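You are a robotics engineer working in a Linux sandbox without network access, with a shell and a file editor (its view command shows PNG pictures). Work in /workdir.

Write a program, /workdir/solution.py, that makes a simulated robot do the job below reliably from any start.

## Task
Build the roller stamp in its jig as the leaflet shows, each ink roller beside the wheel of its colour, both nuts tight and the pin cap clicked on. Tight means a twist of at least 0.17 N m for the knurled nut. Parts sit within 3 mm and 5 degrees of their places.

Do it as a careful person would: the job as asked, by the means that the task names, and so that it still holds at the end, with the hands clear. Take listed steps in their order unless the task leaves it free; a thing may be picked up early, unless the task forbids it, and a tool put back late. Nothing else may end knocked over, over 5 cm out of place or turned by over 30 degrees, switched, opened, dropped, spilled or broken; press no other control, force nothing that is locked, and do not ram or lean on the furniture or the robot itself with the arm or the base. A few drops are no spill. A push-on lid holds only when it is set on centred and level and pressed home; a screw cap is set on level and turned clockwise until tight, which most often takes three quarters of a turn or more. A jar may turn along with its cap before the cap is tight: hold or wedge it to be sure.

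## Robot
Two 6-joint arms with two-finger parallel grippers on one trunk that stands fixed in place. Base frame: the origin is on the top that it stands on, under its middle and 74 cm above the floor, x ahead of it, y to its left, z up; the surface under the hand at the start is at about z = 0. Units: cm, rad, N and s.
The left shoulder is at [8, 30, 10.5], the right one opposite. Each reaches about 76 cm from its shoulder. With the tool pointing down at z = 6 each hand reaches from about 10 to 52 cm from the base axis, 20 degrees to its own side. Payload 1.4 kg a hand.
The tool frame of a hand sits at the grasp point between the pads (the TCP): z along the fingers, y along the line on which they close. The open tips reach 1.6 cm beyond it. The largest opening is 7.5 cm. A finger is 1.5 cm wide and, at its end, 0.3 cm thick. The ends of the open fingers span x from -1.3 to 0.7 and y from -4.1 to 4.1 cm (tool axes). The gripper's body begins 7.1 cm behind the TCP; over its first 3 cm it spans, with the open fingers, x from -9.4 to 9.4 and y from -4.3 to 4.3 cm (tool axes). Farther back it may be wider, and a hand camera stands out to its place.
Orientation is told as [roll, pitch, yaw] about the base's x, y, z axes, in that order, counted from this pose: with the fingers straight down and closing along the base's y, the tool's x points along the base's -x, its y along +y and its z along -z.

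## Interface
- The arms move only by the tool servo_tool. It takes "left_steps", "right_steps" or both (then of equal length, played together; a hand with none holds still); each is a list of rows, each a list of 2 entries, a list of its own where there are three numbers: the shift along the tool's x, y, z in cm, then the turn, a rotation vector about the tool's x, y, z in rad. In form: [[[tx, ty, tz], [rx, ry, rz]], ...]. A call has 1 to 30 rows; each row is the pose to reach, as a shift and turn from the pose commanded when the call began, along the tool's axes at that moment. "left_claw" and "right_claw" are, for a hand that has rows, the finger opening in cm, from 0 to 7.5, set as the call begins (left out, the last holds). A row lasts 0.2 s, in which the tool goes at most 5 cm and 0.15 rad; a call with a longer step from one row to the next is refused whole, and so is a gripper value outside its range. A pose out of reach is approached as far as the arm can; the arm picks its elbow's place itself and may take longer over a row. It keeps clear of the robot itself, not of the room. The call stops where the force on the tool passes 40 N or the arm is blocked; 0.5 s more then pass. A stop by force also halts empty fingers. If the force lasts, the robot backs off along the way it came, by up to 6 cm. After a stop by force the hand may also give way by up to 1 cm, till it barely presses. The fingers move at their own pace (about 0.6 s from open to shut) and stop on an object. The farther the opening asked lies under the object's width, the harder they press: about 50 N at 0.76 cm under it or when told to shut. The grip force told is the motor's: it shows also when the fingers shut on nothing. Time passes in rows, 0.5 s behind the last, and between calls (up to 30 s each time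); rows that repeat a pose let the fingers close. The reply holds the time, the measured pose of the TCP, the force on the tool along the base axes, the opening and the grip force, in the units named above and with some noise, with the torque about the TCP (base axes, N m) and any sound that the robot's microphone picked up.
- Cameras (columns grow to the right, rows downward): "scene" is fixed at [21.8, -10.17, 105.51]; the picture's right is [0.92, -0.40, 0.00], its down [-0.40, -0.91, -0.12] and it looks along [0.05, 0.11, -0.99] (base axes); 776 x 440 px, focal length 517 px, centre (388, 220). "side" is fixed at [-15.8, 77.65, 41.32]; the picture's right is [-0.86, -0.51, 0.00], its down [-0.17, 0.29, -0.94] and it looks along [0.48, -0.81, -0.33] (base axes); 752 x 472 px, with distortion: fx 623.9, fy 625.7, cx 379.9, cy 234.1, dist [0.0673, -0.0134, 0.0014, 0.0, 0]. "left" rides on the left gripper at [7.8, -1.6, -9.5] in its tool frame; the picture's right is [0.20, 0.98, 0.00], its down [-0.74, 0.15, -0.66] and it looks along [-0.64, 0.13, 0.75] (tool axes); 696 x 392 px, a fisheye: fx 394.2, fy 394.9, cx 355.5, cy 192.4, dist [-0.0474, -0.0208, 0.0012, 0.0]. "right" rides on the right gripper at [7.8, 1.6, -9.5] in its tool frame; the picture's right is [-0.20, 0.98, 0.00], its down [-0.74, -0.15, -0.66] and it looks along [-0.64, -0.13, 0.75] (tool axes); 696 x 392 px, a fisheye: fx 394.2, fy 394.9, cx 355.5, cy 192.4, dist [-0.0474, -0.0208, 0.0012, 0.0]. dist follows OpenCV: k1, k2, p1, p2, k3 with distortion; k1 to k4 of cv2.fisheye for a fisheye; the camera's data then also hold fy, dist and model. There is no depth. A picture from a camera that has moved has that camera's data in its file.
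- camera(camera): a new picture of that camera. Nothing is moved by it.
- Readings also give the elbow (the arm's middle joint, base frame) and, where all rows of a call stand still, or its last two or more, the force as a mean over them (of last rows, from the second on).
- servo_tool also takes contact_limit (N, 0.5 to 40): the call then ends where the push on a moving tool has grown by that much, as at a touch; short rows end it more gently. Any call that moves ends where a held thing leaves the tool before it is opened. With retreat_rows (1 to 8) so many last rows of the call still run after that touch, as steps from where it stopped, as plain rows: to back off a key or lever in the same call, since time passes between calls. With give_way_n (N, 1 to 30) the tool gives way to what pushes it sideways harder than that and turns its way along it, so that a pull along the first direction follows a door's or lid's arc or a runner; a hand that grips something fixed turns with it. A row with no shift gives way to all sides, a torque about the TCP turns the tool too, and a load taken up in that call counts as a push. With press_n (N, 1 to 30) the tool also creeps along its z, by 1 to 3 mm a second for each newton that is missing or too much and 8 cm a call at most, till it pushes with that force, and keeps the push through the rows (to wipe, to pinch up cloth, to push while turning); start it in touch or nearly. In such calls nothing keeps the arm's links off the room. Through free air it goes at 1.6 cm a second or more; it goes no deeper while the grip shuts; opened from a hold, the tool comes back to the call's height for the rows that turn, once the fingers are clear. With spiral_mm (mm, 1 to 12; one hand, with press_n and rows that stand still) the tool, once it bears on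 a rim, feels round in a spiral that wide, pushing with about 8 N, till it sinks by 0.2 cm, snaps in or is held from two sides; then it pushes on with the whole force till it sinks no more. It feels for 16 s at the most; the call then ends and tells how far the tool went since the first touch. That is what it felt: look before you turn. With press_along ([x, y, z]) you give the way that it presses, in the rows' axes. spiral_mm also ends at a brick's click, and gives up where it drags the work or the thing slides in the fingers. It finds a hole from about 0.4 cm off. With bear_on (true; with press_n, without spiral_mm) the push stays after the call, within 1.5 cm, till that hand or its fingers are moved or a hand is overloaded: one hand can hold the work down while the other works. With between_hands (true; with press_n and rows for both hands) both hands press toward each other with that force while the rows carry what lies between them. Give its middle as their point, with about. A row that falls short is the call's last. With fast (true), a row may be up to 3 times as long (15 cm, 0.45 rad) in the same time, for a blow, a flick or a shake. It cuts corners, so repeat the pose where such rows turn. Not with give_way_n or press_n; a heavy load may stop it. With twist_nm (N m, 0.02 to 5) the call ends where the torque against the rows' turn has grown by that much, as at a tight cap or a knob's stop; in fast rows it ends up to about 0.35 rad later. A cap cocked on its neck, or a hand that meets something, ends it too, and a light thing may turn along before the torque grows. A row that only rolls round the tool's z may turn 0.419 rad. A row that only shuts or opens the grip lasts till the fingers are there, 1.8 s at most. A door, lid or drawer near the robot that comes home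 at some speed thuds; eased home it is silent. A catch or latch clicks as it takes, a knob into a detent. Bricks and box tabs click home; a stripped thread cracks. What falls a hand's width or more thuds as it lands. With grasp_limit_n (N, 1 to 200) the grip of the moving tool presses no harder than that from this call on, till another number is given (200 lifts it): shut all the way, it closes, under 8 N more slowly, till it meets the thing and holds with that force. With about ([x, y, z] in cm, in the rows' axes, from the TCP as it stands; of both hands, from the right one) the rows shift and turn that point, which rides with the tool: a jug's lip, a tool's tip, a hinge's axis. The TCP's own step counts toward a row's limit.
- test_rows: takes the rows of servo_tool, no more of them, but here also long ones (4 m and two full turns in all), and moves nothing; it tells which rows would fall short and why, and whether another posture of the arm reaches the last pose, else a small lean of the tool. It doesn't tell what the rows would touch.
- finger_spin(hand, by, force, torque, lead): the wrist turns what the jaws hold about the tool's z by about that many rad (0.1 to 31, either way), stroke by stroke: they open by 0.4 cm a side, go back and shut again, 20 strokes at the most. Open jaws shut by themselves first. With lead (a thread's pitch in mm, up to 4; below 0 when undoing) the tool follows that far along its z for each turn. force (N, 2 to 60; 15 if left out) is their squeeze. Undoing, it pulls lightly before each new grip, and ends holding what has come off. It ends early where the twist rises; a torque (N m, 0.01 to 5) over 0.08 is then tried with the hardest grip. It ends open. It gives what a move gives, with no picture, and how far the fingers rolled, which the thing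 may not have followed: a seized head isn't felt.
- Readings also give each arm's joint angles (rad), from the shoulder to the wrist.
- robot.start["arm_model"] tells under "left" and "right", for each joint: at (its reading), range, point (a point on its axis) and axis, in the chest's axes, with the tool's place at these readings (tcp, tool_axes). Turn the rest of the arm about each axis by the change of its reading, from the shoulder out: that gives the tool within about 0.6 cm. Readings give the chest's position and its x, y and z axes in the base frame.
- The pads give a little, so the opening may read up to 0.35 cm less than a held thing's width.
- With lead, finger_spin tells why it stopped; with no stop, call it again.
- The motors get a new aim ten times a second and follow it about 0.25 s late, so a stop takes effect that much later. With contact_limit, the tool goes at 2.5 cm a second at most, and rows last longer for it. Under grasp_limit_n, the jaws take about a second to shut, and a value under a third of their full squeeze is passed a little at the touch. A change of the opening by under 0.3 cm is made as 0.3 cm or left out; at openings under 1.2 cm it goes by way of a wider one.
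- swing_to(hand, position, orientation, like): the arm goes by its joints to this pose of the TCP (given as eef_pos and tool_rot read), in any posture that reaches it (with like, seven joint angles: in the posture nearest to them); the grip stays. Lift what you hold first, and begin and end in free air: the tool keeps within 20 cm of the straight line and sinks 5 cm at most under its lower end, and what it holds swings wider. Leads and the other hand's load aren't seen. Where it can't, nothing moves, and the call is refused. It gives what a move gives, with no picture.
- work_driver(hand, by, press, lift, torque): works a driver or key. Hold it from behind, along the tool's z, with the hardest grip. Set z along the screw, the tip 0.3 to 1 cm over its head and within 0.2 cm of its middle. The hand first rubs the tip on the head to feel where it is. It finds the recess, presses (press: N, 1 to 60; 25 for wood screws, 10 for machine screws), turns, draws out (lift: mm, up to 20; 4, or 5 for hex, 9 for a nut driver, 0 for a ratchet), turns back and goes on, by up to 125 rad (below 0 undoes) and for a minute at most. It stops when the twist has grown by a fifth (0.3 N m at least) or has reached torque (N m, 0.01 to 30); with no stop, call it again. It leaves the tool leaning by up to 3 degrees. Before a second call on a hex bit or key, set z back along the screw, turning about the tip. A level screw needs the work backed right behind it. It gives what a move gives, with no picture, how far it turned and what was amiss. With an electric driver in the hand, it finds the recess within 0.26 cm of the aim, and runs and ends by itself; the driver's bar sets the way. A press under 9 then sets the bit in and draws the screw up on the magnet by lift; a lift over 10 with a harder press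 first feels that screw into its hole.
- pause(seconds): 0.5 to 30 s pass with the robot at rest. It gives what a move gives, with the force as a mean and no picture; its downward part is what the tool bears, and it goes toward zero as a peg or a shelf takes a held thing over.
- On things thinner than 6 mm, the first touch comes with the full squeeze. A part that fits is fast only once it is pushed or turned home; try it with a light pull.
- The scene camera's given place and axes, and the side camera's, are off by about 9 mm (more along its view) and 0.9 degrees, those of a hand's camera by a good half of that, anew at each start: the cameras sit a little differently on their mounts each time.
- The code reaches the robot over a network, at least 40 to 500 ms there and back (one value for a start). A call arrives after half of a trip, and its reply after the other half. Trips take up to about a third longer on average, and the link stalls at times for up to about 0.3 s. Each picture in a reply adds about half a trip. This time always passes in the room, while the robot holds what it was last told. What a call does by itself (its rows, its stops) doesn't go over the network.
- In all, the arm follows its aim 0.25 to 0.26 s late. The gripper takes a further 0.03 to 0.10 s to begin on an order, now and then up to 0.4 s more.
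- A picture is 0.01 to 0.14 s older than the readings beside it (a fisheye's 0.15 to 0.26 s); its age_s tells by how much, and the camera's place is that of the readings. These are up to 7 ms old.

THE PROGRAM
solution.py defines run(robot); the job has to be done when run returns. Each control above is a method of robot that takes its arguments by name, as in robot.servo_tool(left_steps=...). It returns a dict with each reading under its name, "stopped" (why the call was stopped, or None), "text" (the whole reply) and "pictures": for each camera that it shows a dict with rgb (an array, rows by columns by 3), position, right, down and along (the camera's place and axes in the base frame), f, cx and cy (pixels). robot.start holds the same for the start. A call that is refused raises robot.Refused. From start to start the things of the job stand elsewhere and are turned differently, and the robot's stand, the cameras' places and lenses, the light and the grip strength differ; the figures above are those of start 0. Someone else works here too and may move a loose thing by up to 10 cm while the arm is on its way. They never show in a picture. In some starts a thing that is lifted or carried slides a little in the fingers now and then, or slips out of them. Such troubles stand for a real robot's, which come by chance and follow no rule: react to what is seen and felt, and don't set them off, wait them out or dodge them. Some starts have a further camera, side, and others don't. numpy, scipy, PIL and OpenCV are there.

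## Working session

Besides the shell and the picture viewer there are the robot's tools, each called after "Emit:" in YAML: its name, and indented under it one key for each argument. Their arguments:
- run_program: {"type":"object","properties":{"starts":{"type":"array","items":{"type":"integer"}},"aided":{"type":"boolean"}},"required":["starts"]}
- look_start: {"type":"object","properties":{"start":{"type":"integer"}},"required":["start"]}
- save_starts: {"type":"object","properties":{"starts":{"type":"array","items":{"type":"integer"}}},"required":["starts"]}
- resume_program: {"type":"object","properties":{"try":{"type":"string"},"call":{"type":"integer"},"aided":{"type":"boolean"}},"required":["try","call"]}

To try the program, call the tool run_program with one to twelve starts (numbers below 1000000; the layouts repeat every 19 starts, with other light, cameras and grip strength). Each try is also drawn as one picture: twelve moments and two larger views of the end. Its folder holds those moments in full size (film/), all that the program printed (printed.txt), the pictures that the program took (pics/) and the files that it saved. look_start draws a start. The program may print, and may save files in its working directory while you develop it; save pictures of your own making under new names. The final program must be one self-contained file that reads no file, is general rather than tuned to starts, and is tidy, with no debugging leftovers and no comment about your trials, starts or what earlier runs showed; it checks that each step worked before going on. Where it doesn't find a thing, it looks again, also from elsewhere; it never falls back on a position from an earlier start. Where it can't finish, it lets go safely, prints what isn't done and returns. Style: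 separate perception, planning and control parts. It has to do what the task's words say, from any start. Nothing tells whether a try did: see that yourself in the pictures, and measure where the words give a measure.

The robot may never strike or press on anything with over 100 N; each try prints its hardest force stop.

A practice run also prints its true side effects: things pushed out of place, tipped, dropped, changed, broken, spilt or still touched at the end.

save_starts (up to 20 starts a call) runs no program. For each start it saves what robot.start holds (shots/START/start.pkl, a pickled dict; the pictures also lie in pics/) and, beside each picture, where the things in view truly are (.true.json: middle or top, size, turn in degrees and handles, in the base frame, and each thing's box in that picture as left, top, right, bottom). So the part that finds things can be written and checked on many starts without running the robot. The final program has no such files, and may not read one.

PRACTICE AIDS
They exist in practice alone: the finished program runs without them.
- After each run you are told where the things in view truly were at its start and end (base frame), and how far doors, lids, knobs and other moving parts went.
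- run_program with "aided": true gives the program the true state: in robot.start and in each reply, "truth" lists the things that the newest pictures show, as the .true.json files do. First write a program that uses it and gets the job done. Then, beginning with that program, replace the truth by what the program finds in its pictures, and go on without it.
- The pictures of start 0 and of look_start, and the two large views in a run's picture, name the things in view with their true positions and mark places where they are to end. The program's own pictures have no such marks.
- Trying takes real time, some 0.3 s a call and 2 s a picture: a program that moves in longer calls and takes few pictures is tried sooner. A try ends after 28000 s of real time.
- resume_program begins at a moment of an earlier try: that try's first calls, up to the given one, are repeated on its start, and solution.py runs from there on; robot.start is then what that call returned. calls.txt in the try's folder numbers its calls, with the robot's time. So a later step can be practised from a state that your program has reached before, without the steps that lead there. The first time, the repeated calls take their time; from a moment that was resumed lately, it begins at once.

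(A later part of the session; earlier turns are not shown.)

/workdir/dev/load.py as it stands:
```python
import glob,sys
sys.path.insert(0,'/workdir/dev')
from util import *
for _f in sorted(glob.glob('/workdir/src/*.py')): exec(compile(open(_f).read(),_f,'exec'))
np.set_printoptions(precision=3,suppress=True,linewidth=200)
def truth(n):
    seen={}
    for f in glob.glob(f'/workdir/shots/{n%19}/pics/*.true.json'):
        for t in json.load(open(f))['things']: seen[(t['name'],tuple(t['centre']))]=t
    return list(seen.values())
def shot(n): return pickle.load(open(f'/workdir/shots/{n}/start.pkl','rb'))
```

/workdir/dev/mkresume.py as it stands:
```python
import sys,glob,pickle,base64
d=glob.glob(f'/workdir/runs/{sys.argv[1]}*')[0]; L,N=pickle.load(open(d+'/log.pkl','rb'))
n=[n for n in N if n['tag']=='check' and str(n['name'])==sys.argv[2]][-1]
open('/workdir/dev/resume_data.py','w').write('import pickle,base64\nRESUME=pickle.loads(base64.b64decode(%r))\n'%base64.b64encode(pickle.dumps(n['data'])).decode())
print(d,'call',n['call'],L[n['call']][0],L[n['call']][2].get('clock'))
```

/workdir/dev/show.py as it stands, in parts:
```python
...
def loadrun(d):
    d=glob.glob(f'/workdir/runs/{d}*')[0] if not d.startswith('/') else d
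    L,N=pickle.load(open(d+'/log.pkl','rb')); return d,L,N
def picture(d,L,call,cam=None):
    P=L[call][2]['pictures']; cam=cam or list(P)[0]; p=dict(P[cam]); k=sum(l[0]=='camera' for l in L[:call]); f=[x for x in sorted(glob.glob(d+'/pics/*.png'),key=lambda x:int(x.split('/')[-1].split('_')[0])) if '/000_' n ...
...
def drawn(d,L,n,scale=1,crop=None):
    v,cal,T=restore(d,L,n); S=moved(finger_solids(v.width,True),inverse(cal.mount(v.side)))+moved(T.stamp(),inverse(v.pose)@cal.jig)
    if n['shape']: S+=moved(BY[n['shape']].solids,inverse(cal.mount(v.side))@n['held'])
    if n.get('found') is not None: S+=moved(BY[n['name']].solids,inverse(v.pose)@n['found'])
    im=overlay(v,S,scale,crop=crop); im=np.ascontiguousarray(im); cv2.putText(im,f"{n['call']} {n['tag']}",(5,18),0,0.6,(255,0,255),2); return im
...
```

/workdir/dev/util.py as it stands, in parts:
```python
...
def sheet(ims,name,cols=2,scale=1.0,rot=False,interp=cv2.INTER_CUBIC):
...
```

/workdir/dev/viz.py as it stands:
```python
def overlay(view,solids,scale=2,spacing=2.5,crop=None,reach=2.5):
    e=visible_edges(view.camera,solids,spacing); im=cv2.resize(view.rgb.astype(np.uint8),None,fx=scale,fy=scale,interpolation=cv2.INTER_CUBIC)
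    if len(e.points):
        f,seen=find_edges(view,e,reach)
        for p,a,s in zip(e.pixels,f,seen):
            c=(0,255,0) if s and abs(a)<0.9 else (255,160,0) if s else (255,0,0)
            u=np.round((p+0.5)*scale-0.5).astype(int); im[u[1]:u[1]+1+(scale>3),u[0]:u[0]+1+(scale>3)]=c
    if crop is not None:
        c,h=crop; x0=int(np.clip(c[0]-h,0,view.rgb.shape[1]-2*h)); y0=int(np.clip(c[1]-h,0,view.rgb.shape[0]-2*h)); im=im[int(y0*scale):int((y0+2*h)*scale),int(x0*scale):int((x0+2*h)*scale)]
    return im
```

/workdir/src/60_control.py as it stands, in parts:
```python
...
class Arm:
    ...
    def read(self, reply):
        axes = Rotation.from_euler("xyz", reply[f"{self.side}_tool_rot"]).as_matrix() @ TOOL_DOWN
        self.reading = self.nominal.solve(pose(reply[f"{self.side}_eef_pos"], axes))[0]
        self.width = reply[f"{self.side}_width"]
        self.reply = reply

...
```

Emit:
run_program:
  starts: [15,0,1,2]

```text
start 15: the program ran to its end; ended at 802 s after 448 calls; force stops 0; side effects: none; picture: runs/010_start15/film.png
truly, at the start (base frame, cm): red picture wheel middle [23.0, 14.5, 0.6], turned -114.0 degrees; red ink roller middle [27.7, -23.9, 1.0], turned -59.0 degrees; yellow picture wheel middle [38.0, 21.1, 0.6], turned -112.0 degrees; spacer ring middle [20.2, -12.3, 0.4], turned -88.0 degrees; yellow ink roller middle [38.0, -22.2, 1.0], turned -4.0 degrees; green picture wheel middle [27.4, 27.6, 0.6], turned -3.0 degrees; spacer ring middle [16.7, -7.7, 0.4], turned -169.0 degrees; green ink roller middle [38.0, -13.9, 1.0], turned 85.0 degrees; blue picture wheel middle [38.5, 31.8, 0.6], turned -8.0 degrees; spacer ring middle [19.3, 0.5, 0.4], turned 107.0 degrees; blue ink roller middle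 [7.8, -3.4, 1.0], turned 110.0 degrees; purple picture wheel middle [17.1, 27.5, 0.6], turned 99.0 degrees; spacer ring middle [26.4, -3.1, 0.4], turned -86.0 degrees; purple ink roller middle [30.0, -13.1, 1.0], turned -163.0 degrees; wooden grip middle [45.1, -22.3, 4.8], turned 8.0 degrees; side plate middle [44.0, 7.0, 1.3], turned -90.0 degrees
truly, at the end (base frame, cm): red picture wheel middle [34.1, 9.2, 2.5], turned -28.0 degrees; red ink roller middle [34.0, 5.4, 2.5], turned 71.0 degrees; yellow picture wheel middle [34.1, 9.1, 4.4], turned -113.0 degrees; spacer ring middle [34.1, 9.1, 3.5], turned -43.0 degrees; yellow ink roller middle [34.0, 5.5, 4.4], turned 68.0 degrees; green picture wheel middle [34.1, 9.2, 6.3], turned 88.0 degrees; spacer ring middle [34.1, 9.1, 5.4], turned 79.0 degrees; green ink roller middle [34.1, 5.5, 6.3], turned 105.0 degrees; blue picture wheel middle [34.1, 9.2, 8.2], turned -28.0 degrees; spacer ring middle [34.1, 9.2, 7.2], turned 156.0 degrees; blue ink roller middle [34.1, 5.5, 8.2], turned 49.0 degrees; purple picture wheel middle [34.1, 9.2, 10.1], turned 139.0 degrees; spacer ring middle [34.1, 9.2, 9.1], turned 153.0 degrees; purple ink roller middle [34.1, 5.5, 10.1], turned 166.0 degrees; wooden grip middle [34.1, -3.3, 6.4], turned 38.0 degrees; side plate middle [34.1, 2.9, 11.2], turned -90.0 degrees
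 -0.05]   {}
5 spacer l 0.0 0.52 1.40 0.0 t 306  1.00/58  1.00/65 err [-0.06 -0.12  0.1 ] w 1.97 1 0.88/58
  hov 1 0.90/58 1 0.89/218 [-0.02  0.02 -0.03] k 0 [0.02 0.05 0.54]-> [ 0.   -0.06 -1.17]  down [-0.08 -0.03 -0.05]   {}
6 blue wheel l 0.0 1.75 1.40 0.0 t 345  0.97/145  0.90/157 err [-0.04 -0.1   0.03] w 4.64 1 0.85/173
  hov 1 0.84/173 1 0.94/201 [-0.02  0.02 -0.02] k 0 [-0.01  0.01  0.35]-> [ 0.05 -0.04 -1.1 ]  down [-0.03 -0.06  0.02]   {}
7 spacer l 0.0 -2.79 1.40 0.0 t 379  1.00/57  1.00/65 err [-0.23  0.15  0.05] w 1.95 1 0.93/60
  hov 1 0.91/57 1 0.88/169 [-0.01  0.02 -0.03] k 0 [ 0.05 -0.03  0.46]-> [-0.03  0.04 -1.23]  down [-0.09 -0.12 -0.01]   {}
8 purple wheel l 0.0 0.70 1.40 0.0 t 433  0.94/139  0.90/156 err [ 0.05 -0.09  0.03] w 4.77 1 0.89/173
  hov 1 0.86/174 1 0.84/167 [-0.04 -0.03 -0.03] k 0 [-0.02  0.02  0.41]-> [-0.06 -0.09 -1.24]  down [-0.05 -0.13  0.03]   {}
9 red roller r 0.6 -0.70 1.57 2.7 t 470  0.88/104  0.91/99 err [ 0.03 -0.11 -0.02] w 2.29 1 0.74/111
  hov 1 0.72/106 1 0.71/133 [0.07 0.05 0.07] k 2 [-0.03  0.    0.38]-> [-0.06  0.03 -1.12]  down [-0.18  0.04 -0.11]   {}
10 yellow roller r 0.6 0.35 1.57 0.7 t 478  0.97/101  0.90/98 err [-0.06  0.12 -0.04] w 2.31 1 0.87/67
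  hov 1 0.59/101 1 0.79/154 [-0.03 -0.01 -0.  ] k 0 [0.01 0.03 0.34]-> [-0.09 -0.07 -1.11]  down [-0.13  0.01 -0.02]   {}
11 green roller r 0.6 1.22 1.57 0.0 t 478  0.81/103  0.86/93 err [-0.1   0.13  0.  ] w 2.25 1 0.79/84
  hov 1 0.71/104 1 0.69/135 [-0.03  0.01  0.01] k 0 [0.02 0.05 0.43]-> [-0.07 -0.03 -1.15]  down [-0.15  0.02 -0.06]   {}
12 blue roller r 0.6 2.62 1.57 0.0 t 478  0.97/69  0.88/59 err [-0.07 -0.13 -0.04] w 2.29 1 0.69/52
  hov 1 0.70/100 1 0.76/125 [-0.05 -0.   -0.01] k 2 [-0.1 -0.   0.2]-> [-0.05 -0.02 -0.77]  down [-0.08  0.04  0.05]   {}
13 purple roller l 0.32 -1.05 -1.57 0.6 t 478  0.98/99  0.89/112 err [-0.01  0.06  0.15] w 2.27 1 0.87/87
  hov 1 0.88/85 1 0.87/342 [-0.02  0.01  0.01] k 0 [ 0.03 -0.02  0.39]-> [-0.04 -0.06 -1.17]  down [ 0.03 -0.01  0.02]   {}
14 grip r 0.45 0.17 0.70 0.0 t 707  not seen grip 0.89/292
  not seen grip 0.51/176
 err [-0.06 -0.01 -0.04] w 2.83 1 0.56/215
  hov 1 0.63/76 1 0.82/28 [-0.07  0.02 -0.03] k 1 [ 0.05 -0.01  0.39]-> [-0.13  0.08 -1.24]  down [-0.05  0.09  0.34]   {}
15 side plate l 0.2 -1.57 -1.57 0.0 t 713  0.84/92  0.78/165 err [ 0.02 -0.06  0.11] w 3.07 1 0.72/169
  hov 1 0.75/183 1 0.88/137 [-0.01 -0.01  0.01] k 1 [-0.05  0.    0.38]-> [ 0.   -0.08 -1.05]  down [0.06 0.03 0.09]   {}

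start 0: the program ran to its end; ended at 924 s after 569 calls; force stops 0; side effects: roller grip is still touched; picture: runs/010_start0/film.png
truly, at the start (base frame, cm): red picture wheel middle [20.2, 6.6, 0.6], turned -93.0 degrees; red ink roller middle [26.5, -9.9, 1.0], turned 63.0 degrees; yellow picture wheel middle [42.7, 22.1, 0.6], turned -14.0 degrees; spacer ring middle [15.7, -0.8, 0.4], turned -148.0 degrees; yellow ink roller middle [28.9, -21.0, 1.0], turned -112.0 degrees; green picture wheel middle [19.3, 23.1, 0.6], turned 49.0 degrees; spacer ring middle [46.8, 5.1, 0.4], turned -144.0 degrees; green ink roller middle [47.3, -14.5, 1.0], turned -88.0 degrees; blue picture wheel middle [38.2, 34.7, 0.6], turned -85.0 degrees; spacer ring middle [47.1, 15.7, 0.4], turned 2.0 degrees; blue ink roller middle [14.5, -10.5, 1.0], turned -142.0 degrees; purple picture wheel middle [33.2, 22.6, 0.6], turned -3.0 degrees; spacer ring middle [20.6, -15.1, 0.4], turned -47.0 degrees; purple ink roller middle [28.3, -15.9, 1.0], turned -97.0 degrees; wooden grip middle [54.2, -24.0, 4.8], turned -172.0 degrees; side plate middle [44.0, 7.0, 1.3], turned -90.0 degrees
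truly, at the end (base frame, cm): red picture wheel middle [34.0, 9.2, 2.5], turned -54.0 degrees; red ink roller middle [34.0, 5.5, 2.6], turned 73.0 degrees; yellow picture wheel middle [34.0, 9.2, 4.4], turned -24.0 degrees; spacer ring middle [34.0, 9.2, 3.5], turned -93.0 degrees; yellow ink roller middle [34.0, 5.6, 4.5], turned -105.0 degrees; green picture wheel middle [34.0, 9.2, 6.3], turned 129.0 degrees; green ink roller middle [34.1, 5.5, 6.4], turned -39.0 degrees; blue picture wheel middle [34.1, 9.2, 8.2], turned 84.0 degrees; spacer ring middle [34.0, 9.2, 7.2], turned -149.0 degrees; blue ink roller middle [34.1, 5.5, 8.3], turned -151.0 degrees; purple picture wheel middle [34.1, 9.2, 10.1], turned 27.0 degrees; spacer ring middle [34.0, 9.2, 5.4], turned 4.0 degrees; purple ink roller middle [34.0, 5.6, 10.2], turned -128.0 degrees; wooden grip middle [33.4, -3.9, 18.8], turned -144.0 degrees; side plate middle [43.9, 7.0, 1.3], turned -90.0 degrees; knurled nut middle [42.0, -4.6, 0.6], turned 82.0 degrees
0/184
  hov 1 0.83/185 1 0.91/178 [-0.03  0.01 -0.01] k 0 [-0.01  0.01  0.44]-> [ 0.03  0.03 -1.11]  down [-0.05 -0.07 -0.13]   {}
9 red roller l 0.2 -1.75 -1.57 4.1 t 484  0.97/119  0.93/118 err [ 0.01 -0.   -0.01] w 2.28 1 0.84/100
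  hov 1 0.74/98 1 0.88/357 [-0.05  0.02 -0.  ] k 1 [-0.03  0.01  0.42]-> [-0.02  0.05 -1.18]  down [-0.05  0.03 -0.19]   {}
10 yellow roller r 0.6 1.40 1.57 0.7 t 532  0.98/110  0.80/94 err [ 0.01 -0.01 -0.02] w 2.28 0 0.26/95
  hov 0 0.34/96 1 0.73/95 [ 0.21 -0.22  0.39] k 2 [-0.05  0.01  0.43]-> [ 0.04  0.18 -0.04]  BLOCKED
  hov 0 0.23/100 1 0.80/124 [-0.04  0.06  0.01] k 2 [0.05 0.02 0.5 ]-> [0.06 0.04 0.  ]  BLOCKED
  hov 0 0.33/100 1 0.78/106 [-0.03  0.01 -0.01] k 0 [0.16 0.05 0.39]-> [0.15 0.08 0.04]  BLOCKED
  hov 0 0.36/101 1 0.77/110 [-0.04 -0.   -0.03] k 1 [-0.09 -0.01  0.37]-> [-0.03  0.1   0.03]  BLOCKED
  hov 0 0.37/100 1 0.78/107 [-0.02  0.01 -0.02] k 2 [-0.    0.13  0.22]-> [0.22 0.31 0.03]  BLOCKED
  hov 0 0.42/106 1 0.81/115 [-0.06  0.   -0.03] k 0 [-0.02 -0.14  0.52]-> [-0.   -0.24 -1.2 ]  down [ 0.03 -0.29 -0.23]   {}
11 green roller r 0.6 0.70 1.57 0.0 t 539  0.98/101  0.86/79 err [ 0.04 -0.05 -0.03] w 2.31 1 0.45/53
  hov 1 0.53/101 1 0.80/123 [-0.    0.   -0.01] k 0 [-0.03 -0.01  0.43]-> [ 0.02  0.11 -0.94]  down [0.01 0.07 0.01]   {}
12 blue roller l 0.2 -1.40 -1.57 0.0 t 539  0.98/121  0.93/111 err [-0.05 -0.08 -0.03] w 2.35 1 0.85/114
  hov 1 0.86/113 1 0.86/337 [-0.01  0.04  0.  ] k 0 [ 0.04 -0.03  0.36]-> [-0.02 -0.01 -1.11]  down [-0.06 -0.04  0.27]   {}
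13 purple roller l 0.32 -1.05 -1.57 0.6 t 758  0.98/108  0.96/117 err [-0.13 -0.09  0.11] w 2.31 1 0.82/105
  hov 1 0.85/102 1 0.96/358 [0.   0.02 0.  ] k 2 [0.01 0.07 0.37]-> [ 0.03  0.02 -1.19]  down [-0.06 -0.02  0.02]   {}
14 grip r 0.45 0.17 0.70 0.0 t 802  not seen grip 0.91/314
  not seen grip 0.91/314
 err [ 0.07 -0.05  0.12] w 2.86 0 0.36/209
  hov 1 0.45/75 1 0.69/26 [-0.06 -0.34 -0.01] k 0 [-0.07 -0.02  0.26]-> [-0.03 -0.05 -0.4 ]  BLOCKED
  hov 1 0.49/70 1 0.68/28 [-0.02  0.02 -0.01] k 1 [0.   0.02 0.37]-> [ 0.03  0.   -0.37]  BLOCKED
  hov 1 0.59/66 1 0.76/25 [-0.02 -0.01 -0.01] k 2 [0.06 0.   0.46]-> [ 0.05  0.05 -0.33]  BLOCKED
  hov 1 0.58/73 1 0.78/27 [-0.   -0.01 -0.01] k 0 [-0.12  0.07  0.31]-> [-0.15 -0.08 -0.35]  BLOCKED
  hov 1 0.52/61 1 0.70/27 [ 0.01 -0.02 -0.01] k 2 [-0.04  0.11  0.38]-> [-0.07  0.01 -0.35]  BLOCKED
  hov 1 0.46/63 1 0.58/26 [-0.03  0.01 -0.01] k 0 [ 0.01 -0.15  0.35]-> [ 0.12 -0.26 -0.35]  BLOCKED
blocked

start 1: the program ran to its end; ended at 214 s after 121 calls; force stops 0; side effects: wheel red is still touched; picture: runs/010_start1/film.png
truly, at the start (base frame, cm): red picture wheel middle [21.0, 5.0, 0.6], turned -35.0 degrees; red ink roller middle [21.0, -9.3, 1.0], turned -1.0 degrees; yellow picture wheel middle [46.0, 21.5, 0.6], turned -91.0 degrees; spacer ring middle [20.1, -1.1, 0.4], turned 168.0 degrees; yellow ink roller middle [37.2, -28.1, 1.0], turned 36.0 degrees; green picture wheel middle [19.8, 15.4, 0.6], turned 150.0 degrees; spacer ring middle [38.4, 16.5, 0.4], turned -13.0 degrees; green ink roller middle [38.6, -15.9, 1.0], turned 176.0 degrees; blue picture wheel middle [36.6, 23.5, 0.6], turned 98.0 degrees; spacer ring middle [14.6, -5.9, 0.4], turned 44.0 degrees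; blue ink roller middle [36.2, -20.5, 1.0], turned -90.0 degrees; purple picture wheel middle [18.6, 26.5, 0.6], turned 81.0 degrees; spacer ring middle [40.2, -9.5, 0.4], turned 44.0 degrees; purple ink roller middle [32.6, -11.7, 1.0], turned -71.0 degrees; wooden grip middle [28.1, -0.5, 4.8], turned -127.0 degrees; side plate middle [44.0, 7.0, 1.3], turned -90.0 degrees
truly, at the end (base frame, cm): red picture wheel middle [34.1, 8.9, 14.4], turned 4.0 degrees; red ink roller middle [21.0, -9.3, 1.0], turned -1.0 degrees; yellow picture wheel middle [46.0, 21.5, 0.6], turned -91.0 degrees; spacer ring middle [20.1, -1.1, 0.4], turned 168.0 degrees; yellow ink roller middle [37.2, -28.1, 1.0], turned 36.0 degrees; green picture wheel middle [19.8, 15.4, 0.6], turned 150.0 degrees; spacer ring middle [38.4, 16.5, 0.4], turned -13.0 degrees; green ink roller middle [38.6, -15.9, 1.0], turned 176.0 degrees; blue picture wheel middle [36.6, 23.5, 0.6], turned 98.0 degrees; spacer ring middle [14.6, -5.9, 0.4], turned 44.0 degrees; blue ink roller middle [36.2, -20.5, 1.0], turned -90.0 degrees; purple picture wheel middle [18.6, 26.5, 0.6], turned 81.0 degrees; spacer ring middle [40.2, -9.5, 0.4], turned 44.0 degrees; purple ink roller middle [32.6, -11.7, 1.0], turned -71.0 degrees; wooden grip middle [28.1, -0.5, 4.8], turned -127.0 degrees; side plate middle [44.0, 7.0, 1.3], turned -90.0 degrees
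mount True 0.88/315
mount False 0.70/315
[('pin c', 25, -21, 0.94), ('space', 21, -1, 0.93), ('space', 41, -9, 0.92), ('space', 39, 15, 0.91), ('space', 16, -6, 0.91), ('nut', 47, -4, 0.8), ('nut', 48, -13, 0.79), ('nut', 57, -18, 0.73), ('pin c', 14, 61, 0.67), ('pin c', 70, -47, 0.65), ('nut', 31, -82, 0.62)]
jig 0 0.39/652 jig 0 0.11/660 jig 1 0.67/497 jig 1 0.50/509 jig 0 0.09/657 jig 1 0.95/449 jig 0 0.24/634 jig 1 0.50/596 
0 red wheel l 0.0 0.70 1.40 3.4 t 49  0.92/150  0.92/166 err [-0.19  0.18  0.06] w 4.65 1 0.80/184
  hov 1 0.87/184 1 0.74/329 [-0.31  0.14 -0.12] k 0 [-0.02 -0.02  0.43]-> [-0.07  0.03 -0.08]  BLOCKED
  hov 1 0.84/184 1 0.73/313 [-0.05  0.   -0.03] k 1 [ 0.03 -0.04  0.29]-> [-0.08  0.   -0.07]  BLOCKED
  hov 1 0.85/184 1 0.74/313 [-0.03  0.01 -0.01] k 1 [ 0.09 -0.01  0.46]-> [-0.05  0.01 -0.06]  BLOCKED
  hov 1 0.85/184 1 0.73/313 [-0.01  0.   -0.02] k 1 [-0.12 -0.01  0.33]-> [-0.28  0.04 -0.05]  BLOCKED
  hov 1 0.85/184 1 0.77/308 [-0.04 -0.01 -0.03] k 1 [0.   0.13 0.36]-> [-0.05  0.22 -0.04]  BLOCKED
  hov 1 0.84/184 1 0.74/332 [-0.03  0.01 -0.03] k 2 [-0.03 -0.16  0.45]-> [-0.11 -0.12 -0.04]  BLOCKED
blocked

start 2: the program ran to its end; ended at 216 s after 139 calls; force stops 0; side effects: inker purple is still touched; picture: runs/010_start2/film.png
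truly, at the start (base frame, cm): red picture wheel middle [24.4, 12.1, 0.6], turned 25.0 degrees; red ink roller middle [27.0, -14.6, 1.0], turned 20.0 degrees; yellow picture wheel middle [36.8, 21.6, 0.6], turned -78.0 degrees; spacer ring middle [43.7, 29.6, 0.4], turned 153.0 degrees; yellow ink roller middle [29.6, -21.0, 1.0], turned 149.0 degrees; green picture wheel middle [15.3, 19.8, 0.6], turned -85.0 degrees; spacer ring middle [30.7, 20.3, 0.4], turned 70.0 degrees; green ink roller middle [37.5, -18.8, 1.0], turned 37.0 degrees; blue picture wheel middle [36.5, 30.1, 0.6], turned -106.0 degrees; spacer ring middle [10.8, 11.7, 0.4], turned 176.0 degrees; blue ink roller middle [15.6, -3.5, 1.0], turned 138.0 degrees; purple picture wheel middle [29.2, 36.0, 0.6], turned 176.0 degrees; spacer ring middle [23.3, 0.3, 0.4], turned 156.0 degrees; purple ink roller middle [36.1, -13.0, 1.0], turned -61.0 degrees; wooden grip middle [43.1, -18.3, 4.8], turned 177.0 degrees; side plate middle [44.0, 7.0, 1.3], turned -90.0 degrees
truly, at the end (base frame, cm): red picture wheel middle [34.1, 9.3, 2.6], turned -125.0 degrees; red ink roller middle [27.0, -14.6, 1.0], turned 20.0 degrees; yellow picture wheel middle [36.8, 21.6, 0.6], turned -78.0 degrees; spacer ring middle [43.7, 29.6, 0.4], turned 153.0 degrees; yellow ink roller middle [29.6, -21.0, 1.0], turned 149.0 degrees; green picture wheel middle [15.3, 19.8, 0.6], turned -85.0 degrees; spacer ring middle [30.7, 20.3, 0.4], turned 70.0 degrees; green ink roller middle [37.5, -18.8, 1.0], turned 37.0 degrees; blue picture wheel middle [36.5, 30.1, 0.6], turned -106.0 degrees; spacer ring middle [10.8, 11.7, 0.4], turned 176.0 degrees; blue ink roller middle [15.6, -3.5, 1.0], turned 138.0 degrees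; purple picture wheel middle [29.2, 36.0, 0.6], turned 176.0 degrees; spacer ring middle [23.3, 0.3, 0.4], turned 156.0 degrees; purple ink roller middle [33.9, 9.4, 14.7], turned -12.0 degrees; wooden grip middle [43.1, -18.3, 4.8], turned 177.0 degrees; side plate middle [44.0, 7.0, 1.3], turned -90.0 degrees
mount True 0.76/356
mount False 0.61/324
[('pin c', 17, -23, 0.93), ('space', 23, 0, 0.93), ('space', 11, 11, 0.92), ('space', 31, 19, 0.91), ('space', 44, 29, 0.85), ('nut', 56, -15, 0.8), ('nut', 47, -5, 0.73), ('nut', 48, -14, 0.73), ('pin c', 72, -50, 0.67)]
jig 1 0.83/796 jig 1 0.75/836 jig 1 0.90/594 jig 1 0.83/680 jig 1 0.86/711 jig 0 0.15/544 jig 1 0.80/790 jig 1 0.81/656 
0 red wheel l 0.0 -2.27 1.40 3.4 t 42  0.91/161  0.89/183 err [-0.13  0.18  0.03] w 4.75 1 0.86/207
  hov 1 0.84/207 1 0.74/250 [ 0.03 -0.03  0.04] k 1 [-0.01 -0.05  0.29]-> [ 0.04  0.11 -1.17]  down [-0.07 -0.05  0.01]   {}
1 spacer l 0.0 0.52 1.40 1.9 t 116  not seen spacer 0.08/25
  0.59/17 err [ 0.81 -0.94  1.8 ] w 1.57 0 0.40/53
  hov 0 0.31/64 1 0.80/199 [-0.05  0.01 -0.  ] k 0 [ 0.03 -0.05  0.42]-> [ 0.01 -0.11 -0.02]  BLOCKED
  hov 0 0.27/62 1 0.80/197 [-0.03 -0.02 -0.02] k 0 [ 0.04 -0.04  0.37]-> [ 0.   -0.01 -0.06]  BLOCKED
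  hov 0 0.26/65 1 0.74/201 [-0.06 -0.02 -0.03] k 2 [0.16 0.03 0.33]-> [ 0.09 -0.01 -0.14]  BLOCKED
  hov 0 0.31/62 1 0.80/193 [-0.04 -0.01 -0.01] k 0 [-0.14 -0.04  0.32]-> [-0.17 -0.07 -0.  ]  BLOCKED
  hov 0 0.31/61 1 0.71/188 [-0.04  0.   -0.01] k 0 [0.04 0.06 0.37]-> [-0.03  0.1   0.01]  BLOCKED
  hov 0 0.30/64 1 0.78/198 [-0.07 -0.01 -0.02] k 0 [-0.02 -0.18  0.44]-> [ 0.24 -0.16  0.  ]  BLOCKED
blocked
```

```bash
cd /workdir && python3 - <<'E'
exec(open('dev/show.py').read().split("if __name__")[0])
d,L,N=loadrun('010_start2')
ns=[n for n in N if n['tag'] in('part','held','jig')]
print([(n['call'],n['tag']) for n in ns])
sheet([drawn(d,L,n) for n in ns[-3:]]+[picture(d,L,[i for i,l in enumerate(L) if l[1].get('camera')=='scene'][0])['rgb']],'/tmp/a.png',2)
E
```

```text
[(10, 'jig'), (13, 'jig'), (16, 'jig'), (19, 'jig'), (23, 'jig'), (26, 'jig'), (29, 'jig'), (32, 'jig'), (36, 'part'), (39, 'part'), (43, 'held'), (62, 'part'), (65, 'part'), (72, 'held')]
```

View /tmp/a.png

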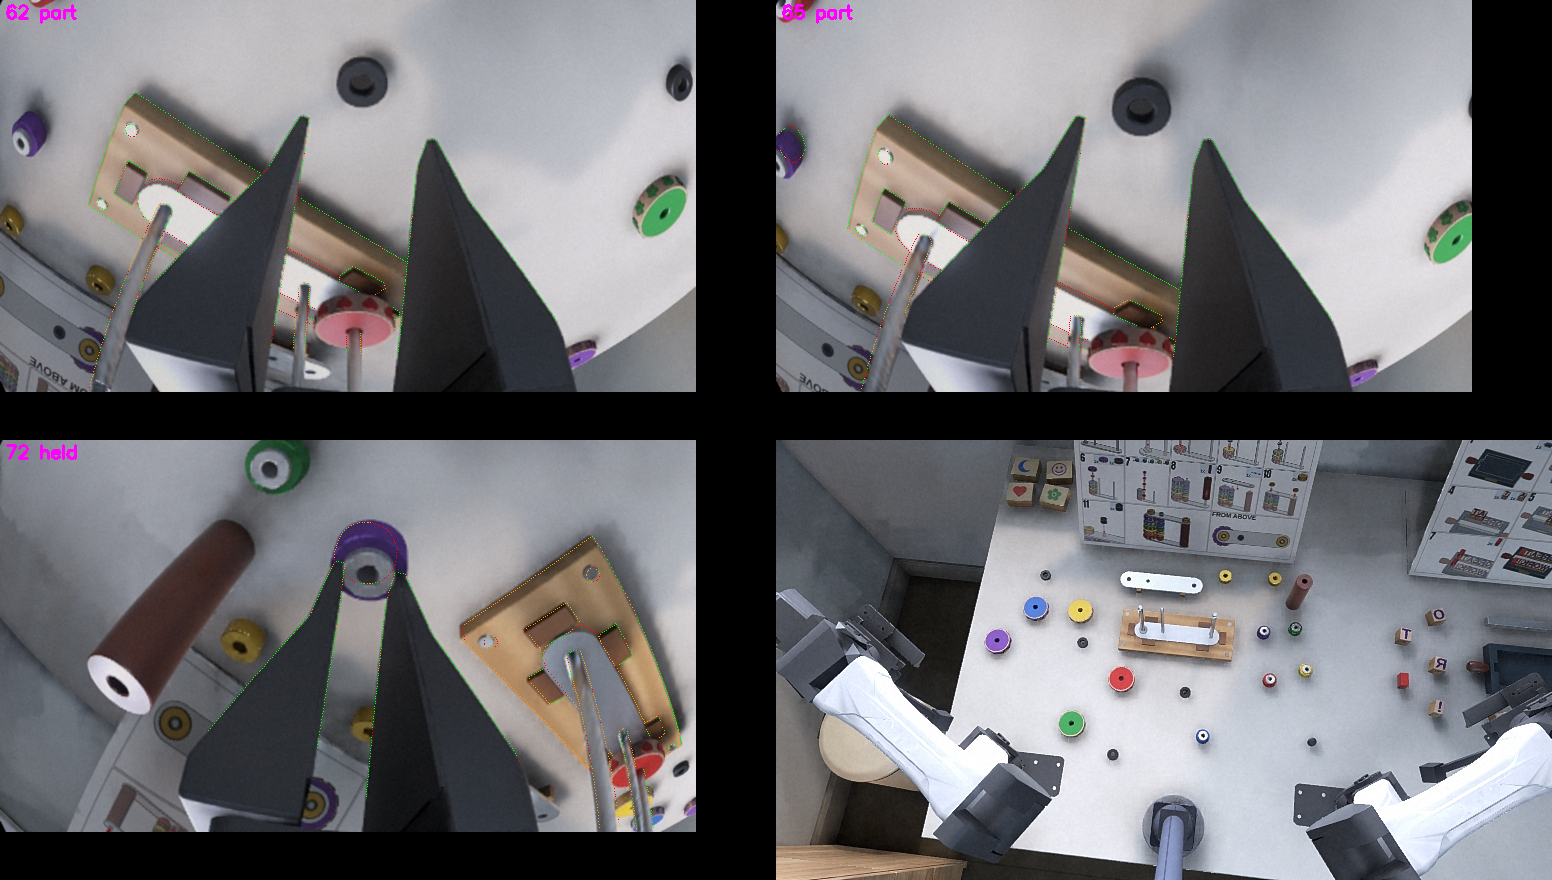

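```bash
cd /workdir && python3 - <<'E'
exec(open('dev/show.py').read().split("if __name__")[0])
d,L,N=loadrun('010_start1')
ns=[n for n in N if n['tag'] in('jig',)]
sheet([drawn(d,L,n) for n in ns[:3]+ns[4:6]]+[drawn(d,L,[n for n in N if n['tag']=='in'][0])],'/tmp/a.png',2)
for n in N:
    if n['tag'] in('jig','hover'): print(n['call'],n['state'][:3],n['fit'][0])
d,L,N=loadrun('010_start0')
ns=[n for n in N if n['tag'] in('held','hover','part') and (n.get('shape') in ('yellow roller','grip') or n.get('name') in('grip',))]
print([(n['call'],n['tag']) for n in ns])
sheet([drawn(d,L,ns[k]) for k in (0,1,7,8,9,10)],'/tmp/b.png',2)
E
```

```text
10 [33.831  2.748 -0.024] [ 1.234 -1.541 -1.776 -0.005  0.02  -0.001]
13 [33.747  2.84  -0.018] [ 0.073 -0.044 -0.074 -0.003 -0.001  0.004]
16 [33.524  3.025  0.   ] [ 0.014  0.154  0.053  0.001 -0.005 -0.007]
19 [33.568  3.039  0.005] [-0.063 -0.018  0.015 -0.001  0.    -0.   ]
23 [33.627  3.075  0.002] [-0.201 -0.113 -0.35   0.009  0.026 -0.009]
26 [33.528  3.021  0.002] [-0.033  0.075 -0.033 -0.005  0.001  0.001]
29 [33.478  3.035  0.004] [-0.038 -0.131  0.105 -0.002 -0.004 -0.007]
32 [33.49   3.041  0.005] [-0.01  -0.001 -0.017 -0.001  0.001  0.   ]
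46 [33.517  3.027  0.003] [ 0.023  0.014  0.015 -0.     0.002  0.001]
73 [33.456  2.979  0.006] [-0.01  -0.025  0.044 -0.001  0.001  0.001]
96 [33.436  2.964  0.007] [ 0.014 -0.019  0.022 -0.     0.001  0.001]
124 [33.444  2.962  0.007] [ 0.011 -0.033  0.035 -0.001  0.001  0.002]
148 [33.429  2.966  0.007] [ 0.008 -0.017  0.016 -0.     0.001  0.001]
175 [33.429  2.965  0.007] [ 0.005 -0.012  0.032 -0.001  0.001  0.001]
198 [33.425  2.977  0.007] [ 0.003 -0.009  0.032 -0.001  0.001  0.   ]
223 [33.425  2.978  0.007] [-0.006 -0.016  0.035 -0.001  0.001  0.   ]
246 [33.437  2.961  0.006] [ 0.022 -0.034  0.005  0.     0.001  0.001]
272 [33.44   2.989  0.006] [-0.047  0.051  0.038 -0.003  0.    -0.002]
301 [33.429  2.987  0.006] [ 0.021 -0.001 -0.01   0.001  0.    -0.   ]
326 [33.41   2.972  0.005] [ 0.027  0.008  0.002  0.     0.001 -0.   ]
351 [33.391  2.967  0.005] [ 0.036 -0.003 -0.004  0.001  0.001  0.   ]
382 [33.393  2.961  0.005] [-0.035 -0.008 -0.024 -0.001  0.001 -0.001]
408 [33.407  2.95   0.005] [ 0.028 -0.024 -0.026  0.002  0.001 -0.   ]
436 [33.423  2.947  0.006] [-0.013  0.005  0.004 -0.001 -0.    -0.   ]
[(321, 'held'), (324, 'hover'), (339, 'hover'), (354, 'hover'), (365, 'hover'), (378, 'hover'), (393, 'hover'), (486, 'part'), (489, 'part'), (496, 'held'), (499, 'hover'), (510, 'hover'), (523, 'hover'), (538, 'hover'), (549, 'hover'), (564, 'hover')]
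```

View /tmp/a.png

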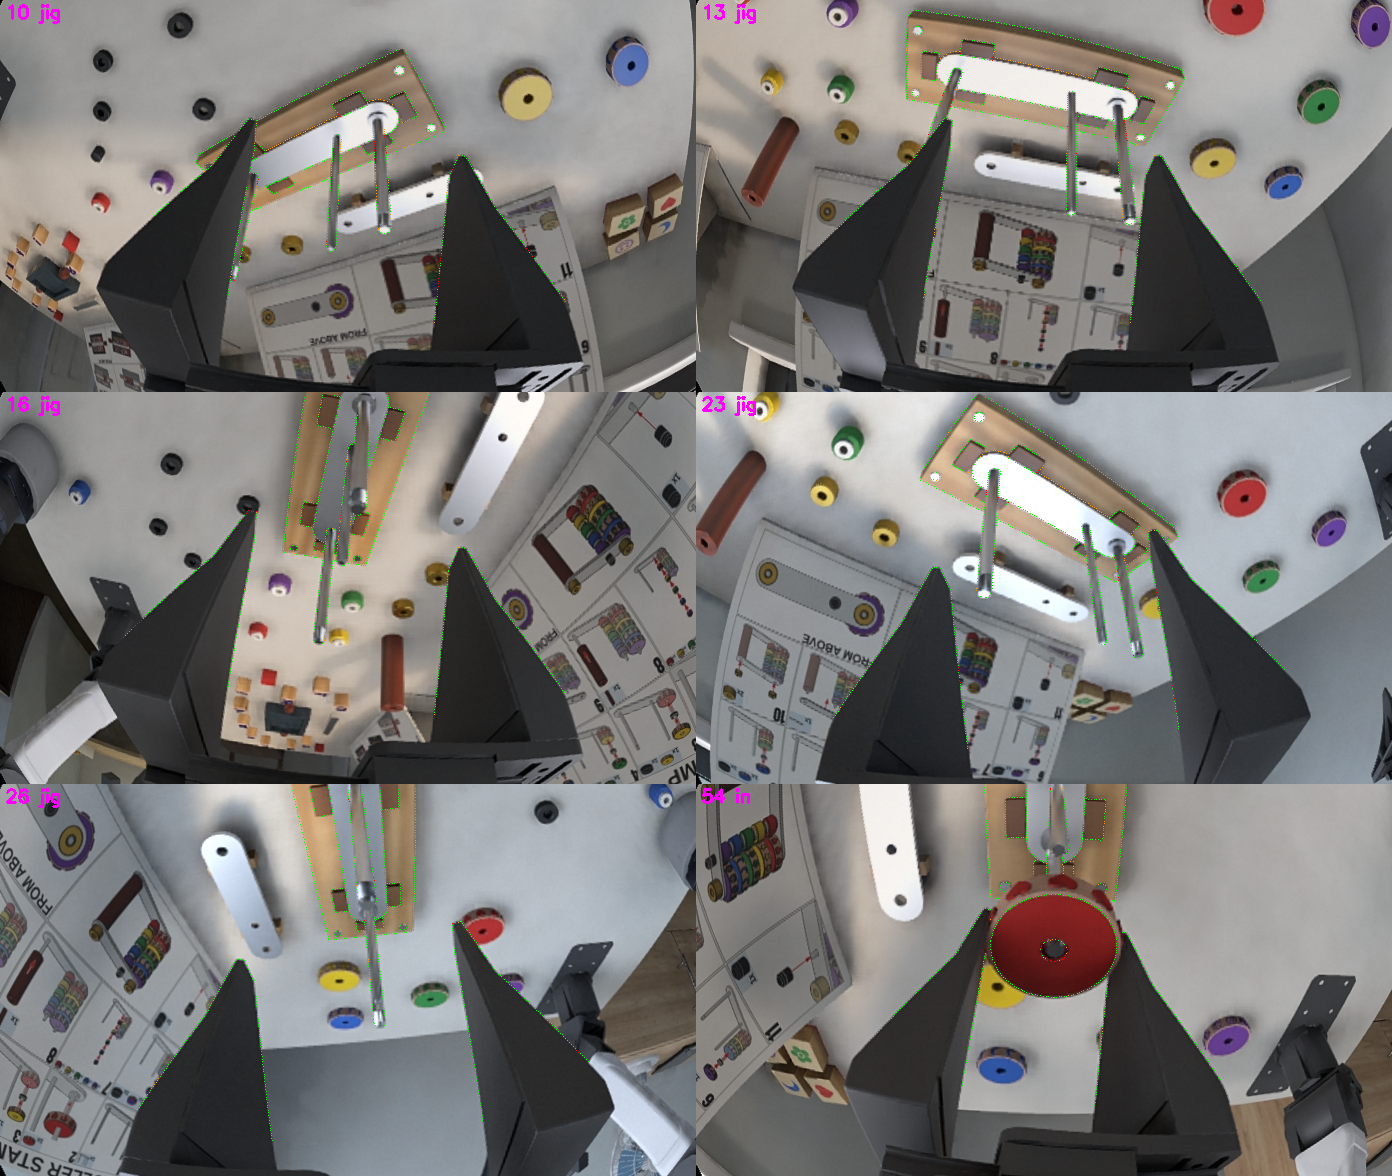

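View /tmp/b.png

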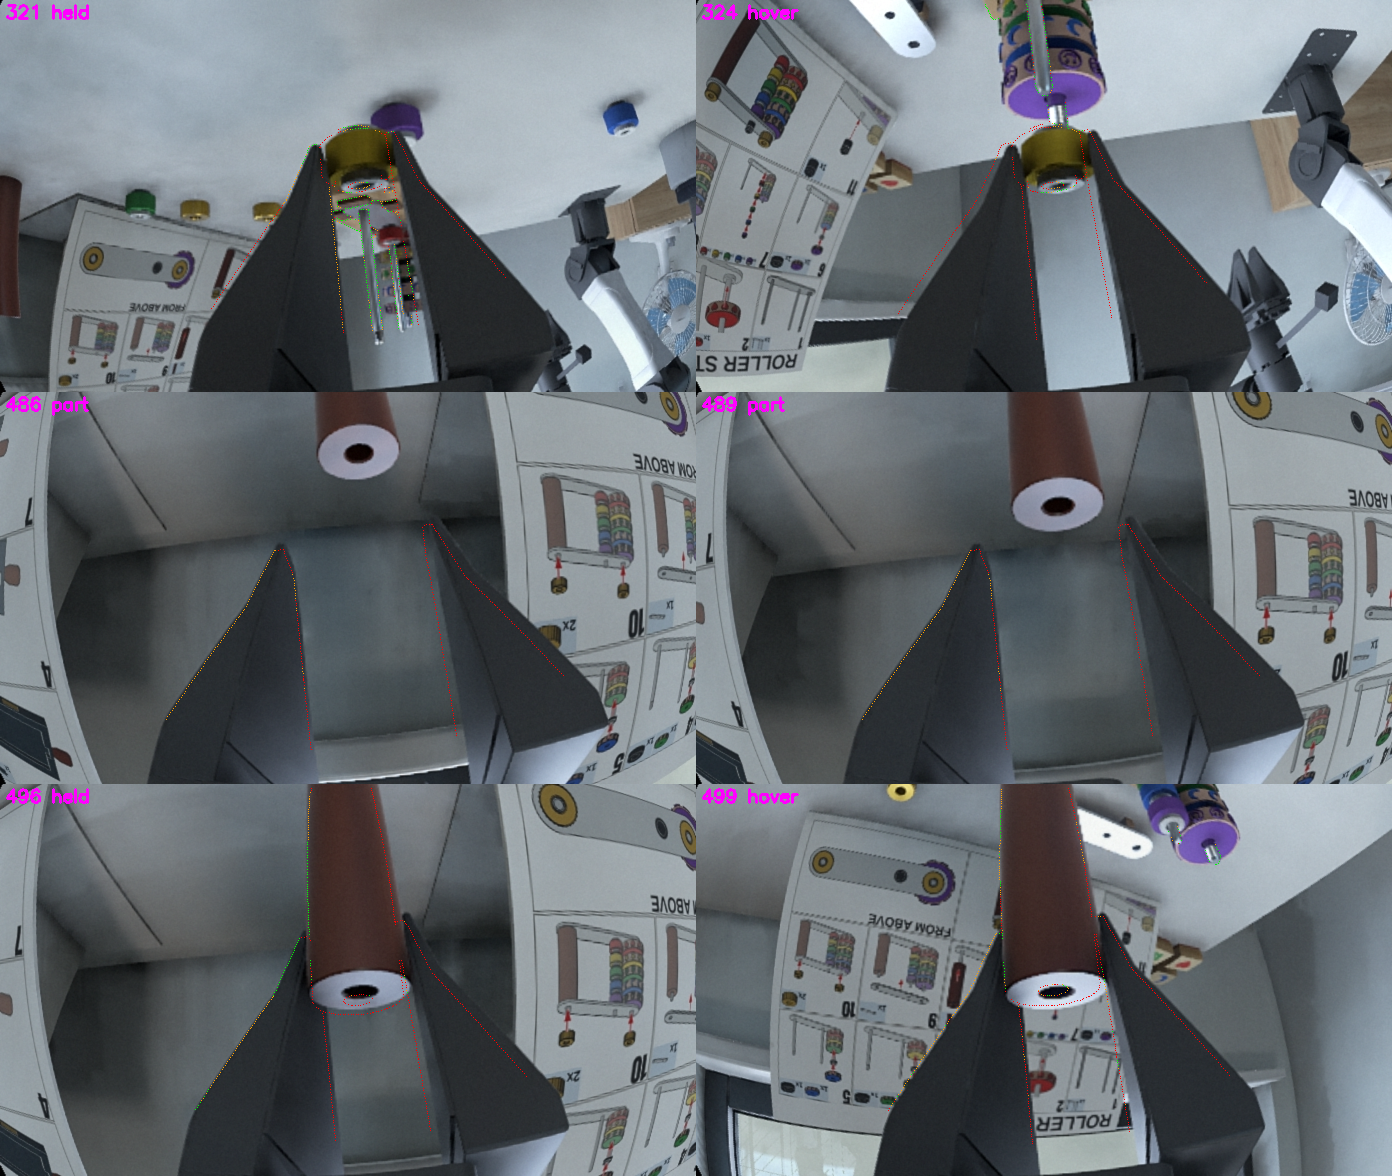

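```bash
cd /workdir && sed -i "s#d=glob.glob(f'/workdir/runs/{d}\*')\[0\] if#d=sorted(glob.glob(f'/workdir/runs/{d}*'))[0] if#" dev/show.py && sed -i "s#d=glob.glob(f'/workdir/runs/{sys.argv\[1\]}\*')\[0\]#d=sorted(glob.glob(f'/workdir/runs/{sys.argv[1]}*'))[0]#" dev/mkresume.py && python3 - <<'E'
exec(open('dev/show.py').read().split("if __name__")[0])
d,L,N=loadrun('010_start1')
ns=[n for n in N if n['tag'] in('jig',)]
sheet([drawn(d,L,n) for n in ns[:3]+ns[5:6]]+[drawn(d,L,[n for n in N if n['tag']=='in'][0]),picture(d,L,6)['rgb']],'/tmp/a.png',2)
E
```

```text
(no output)
```

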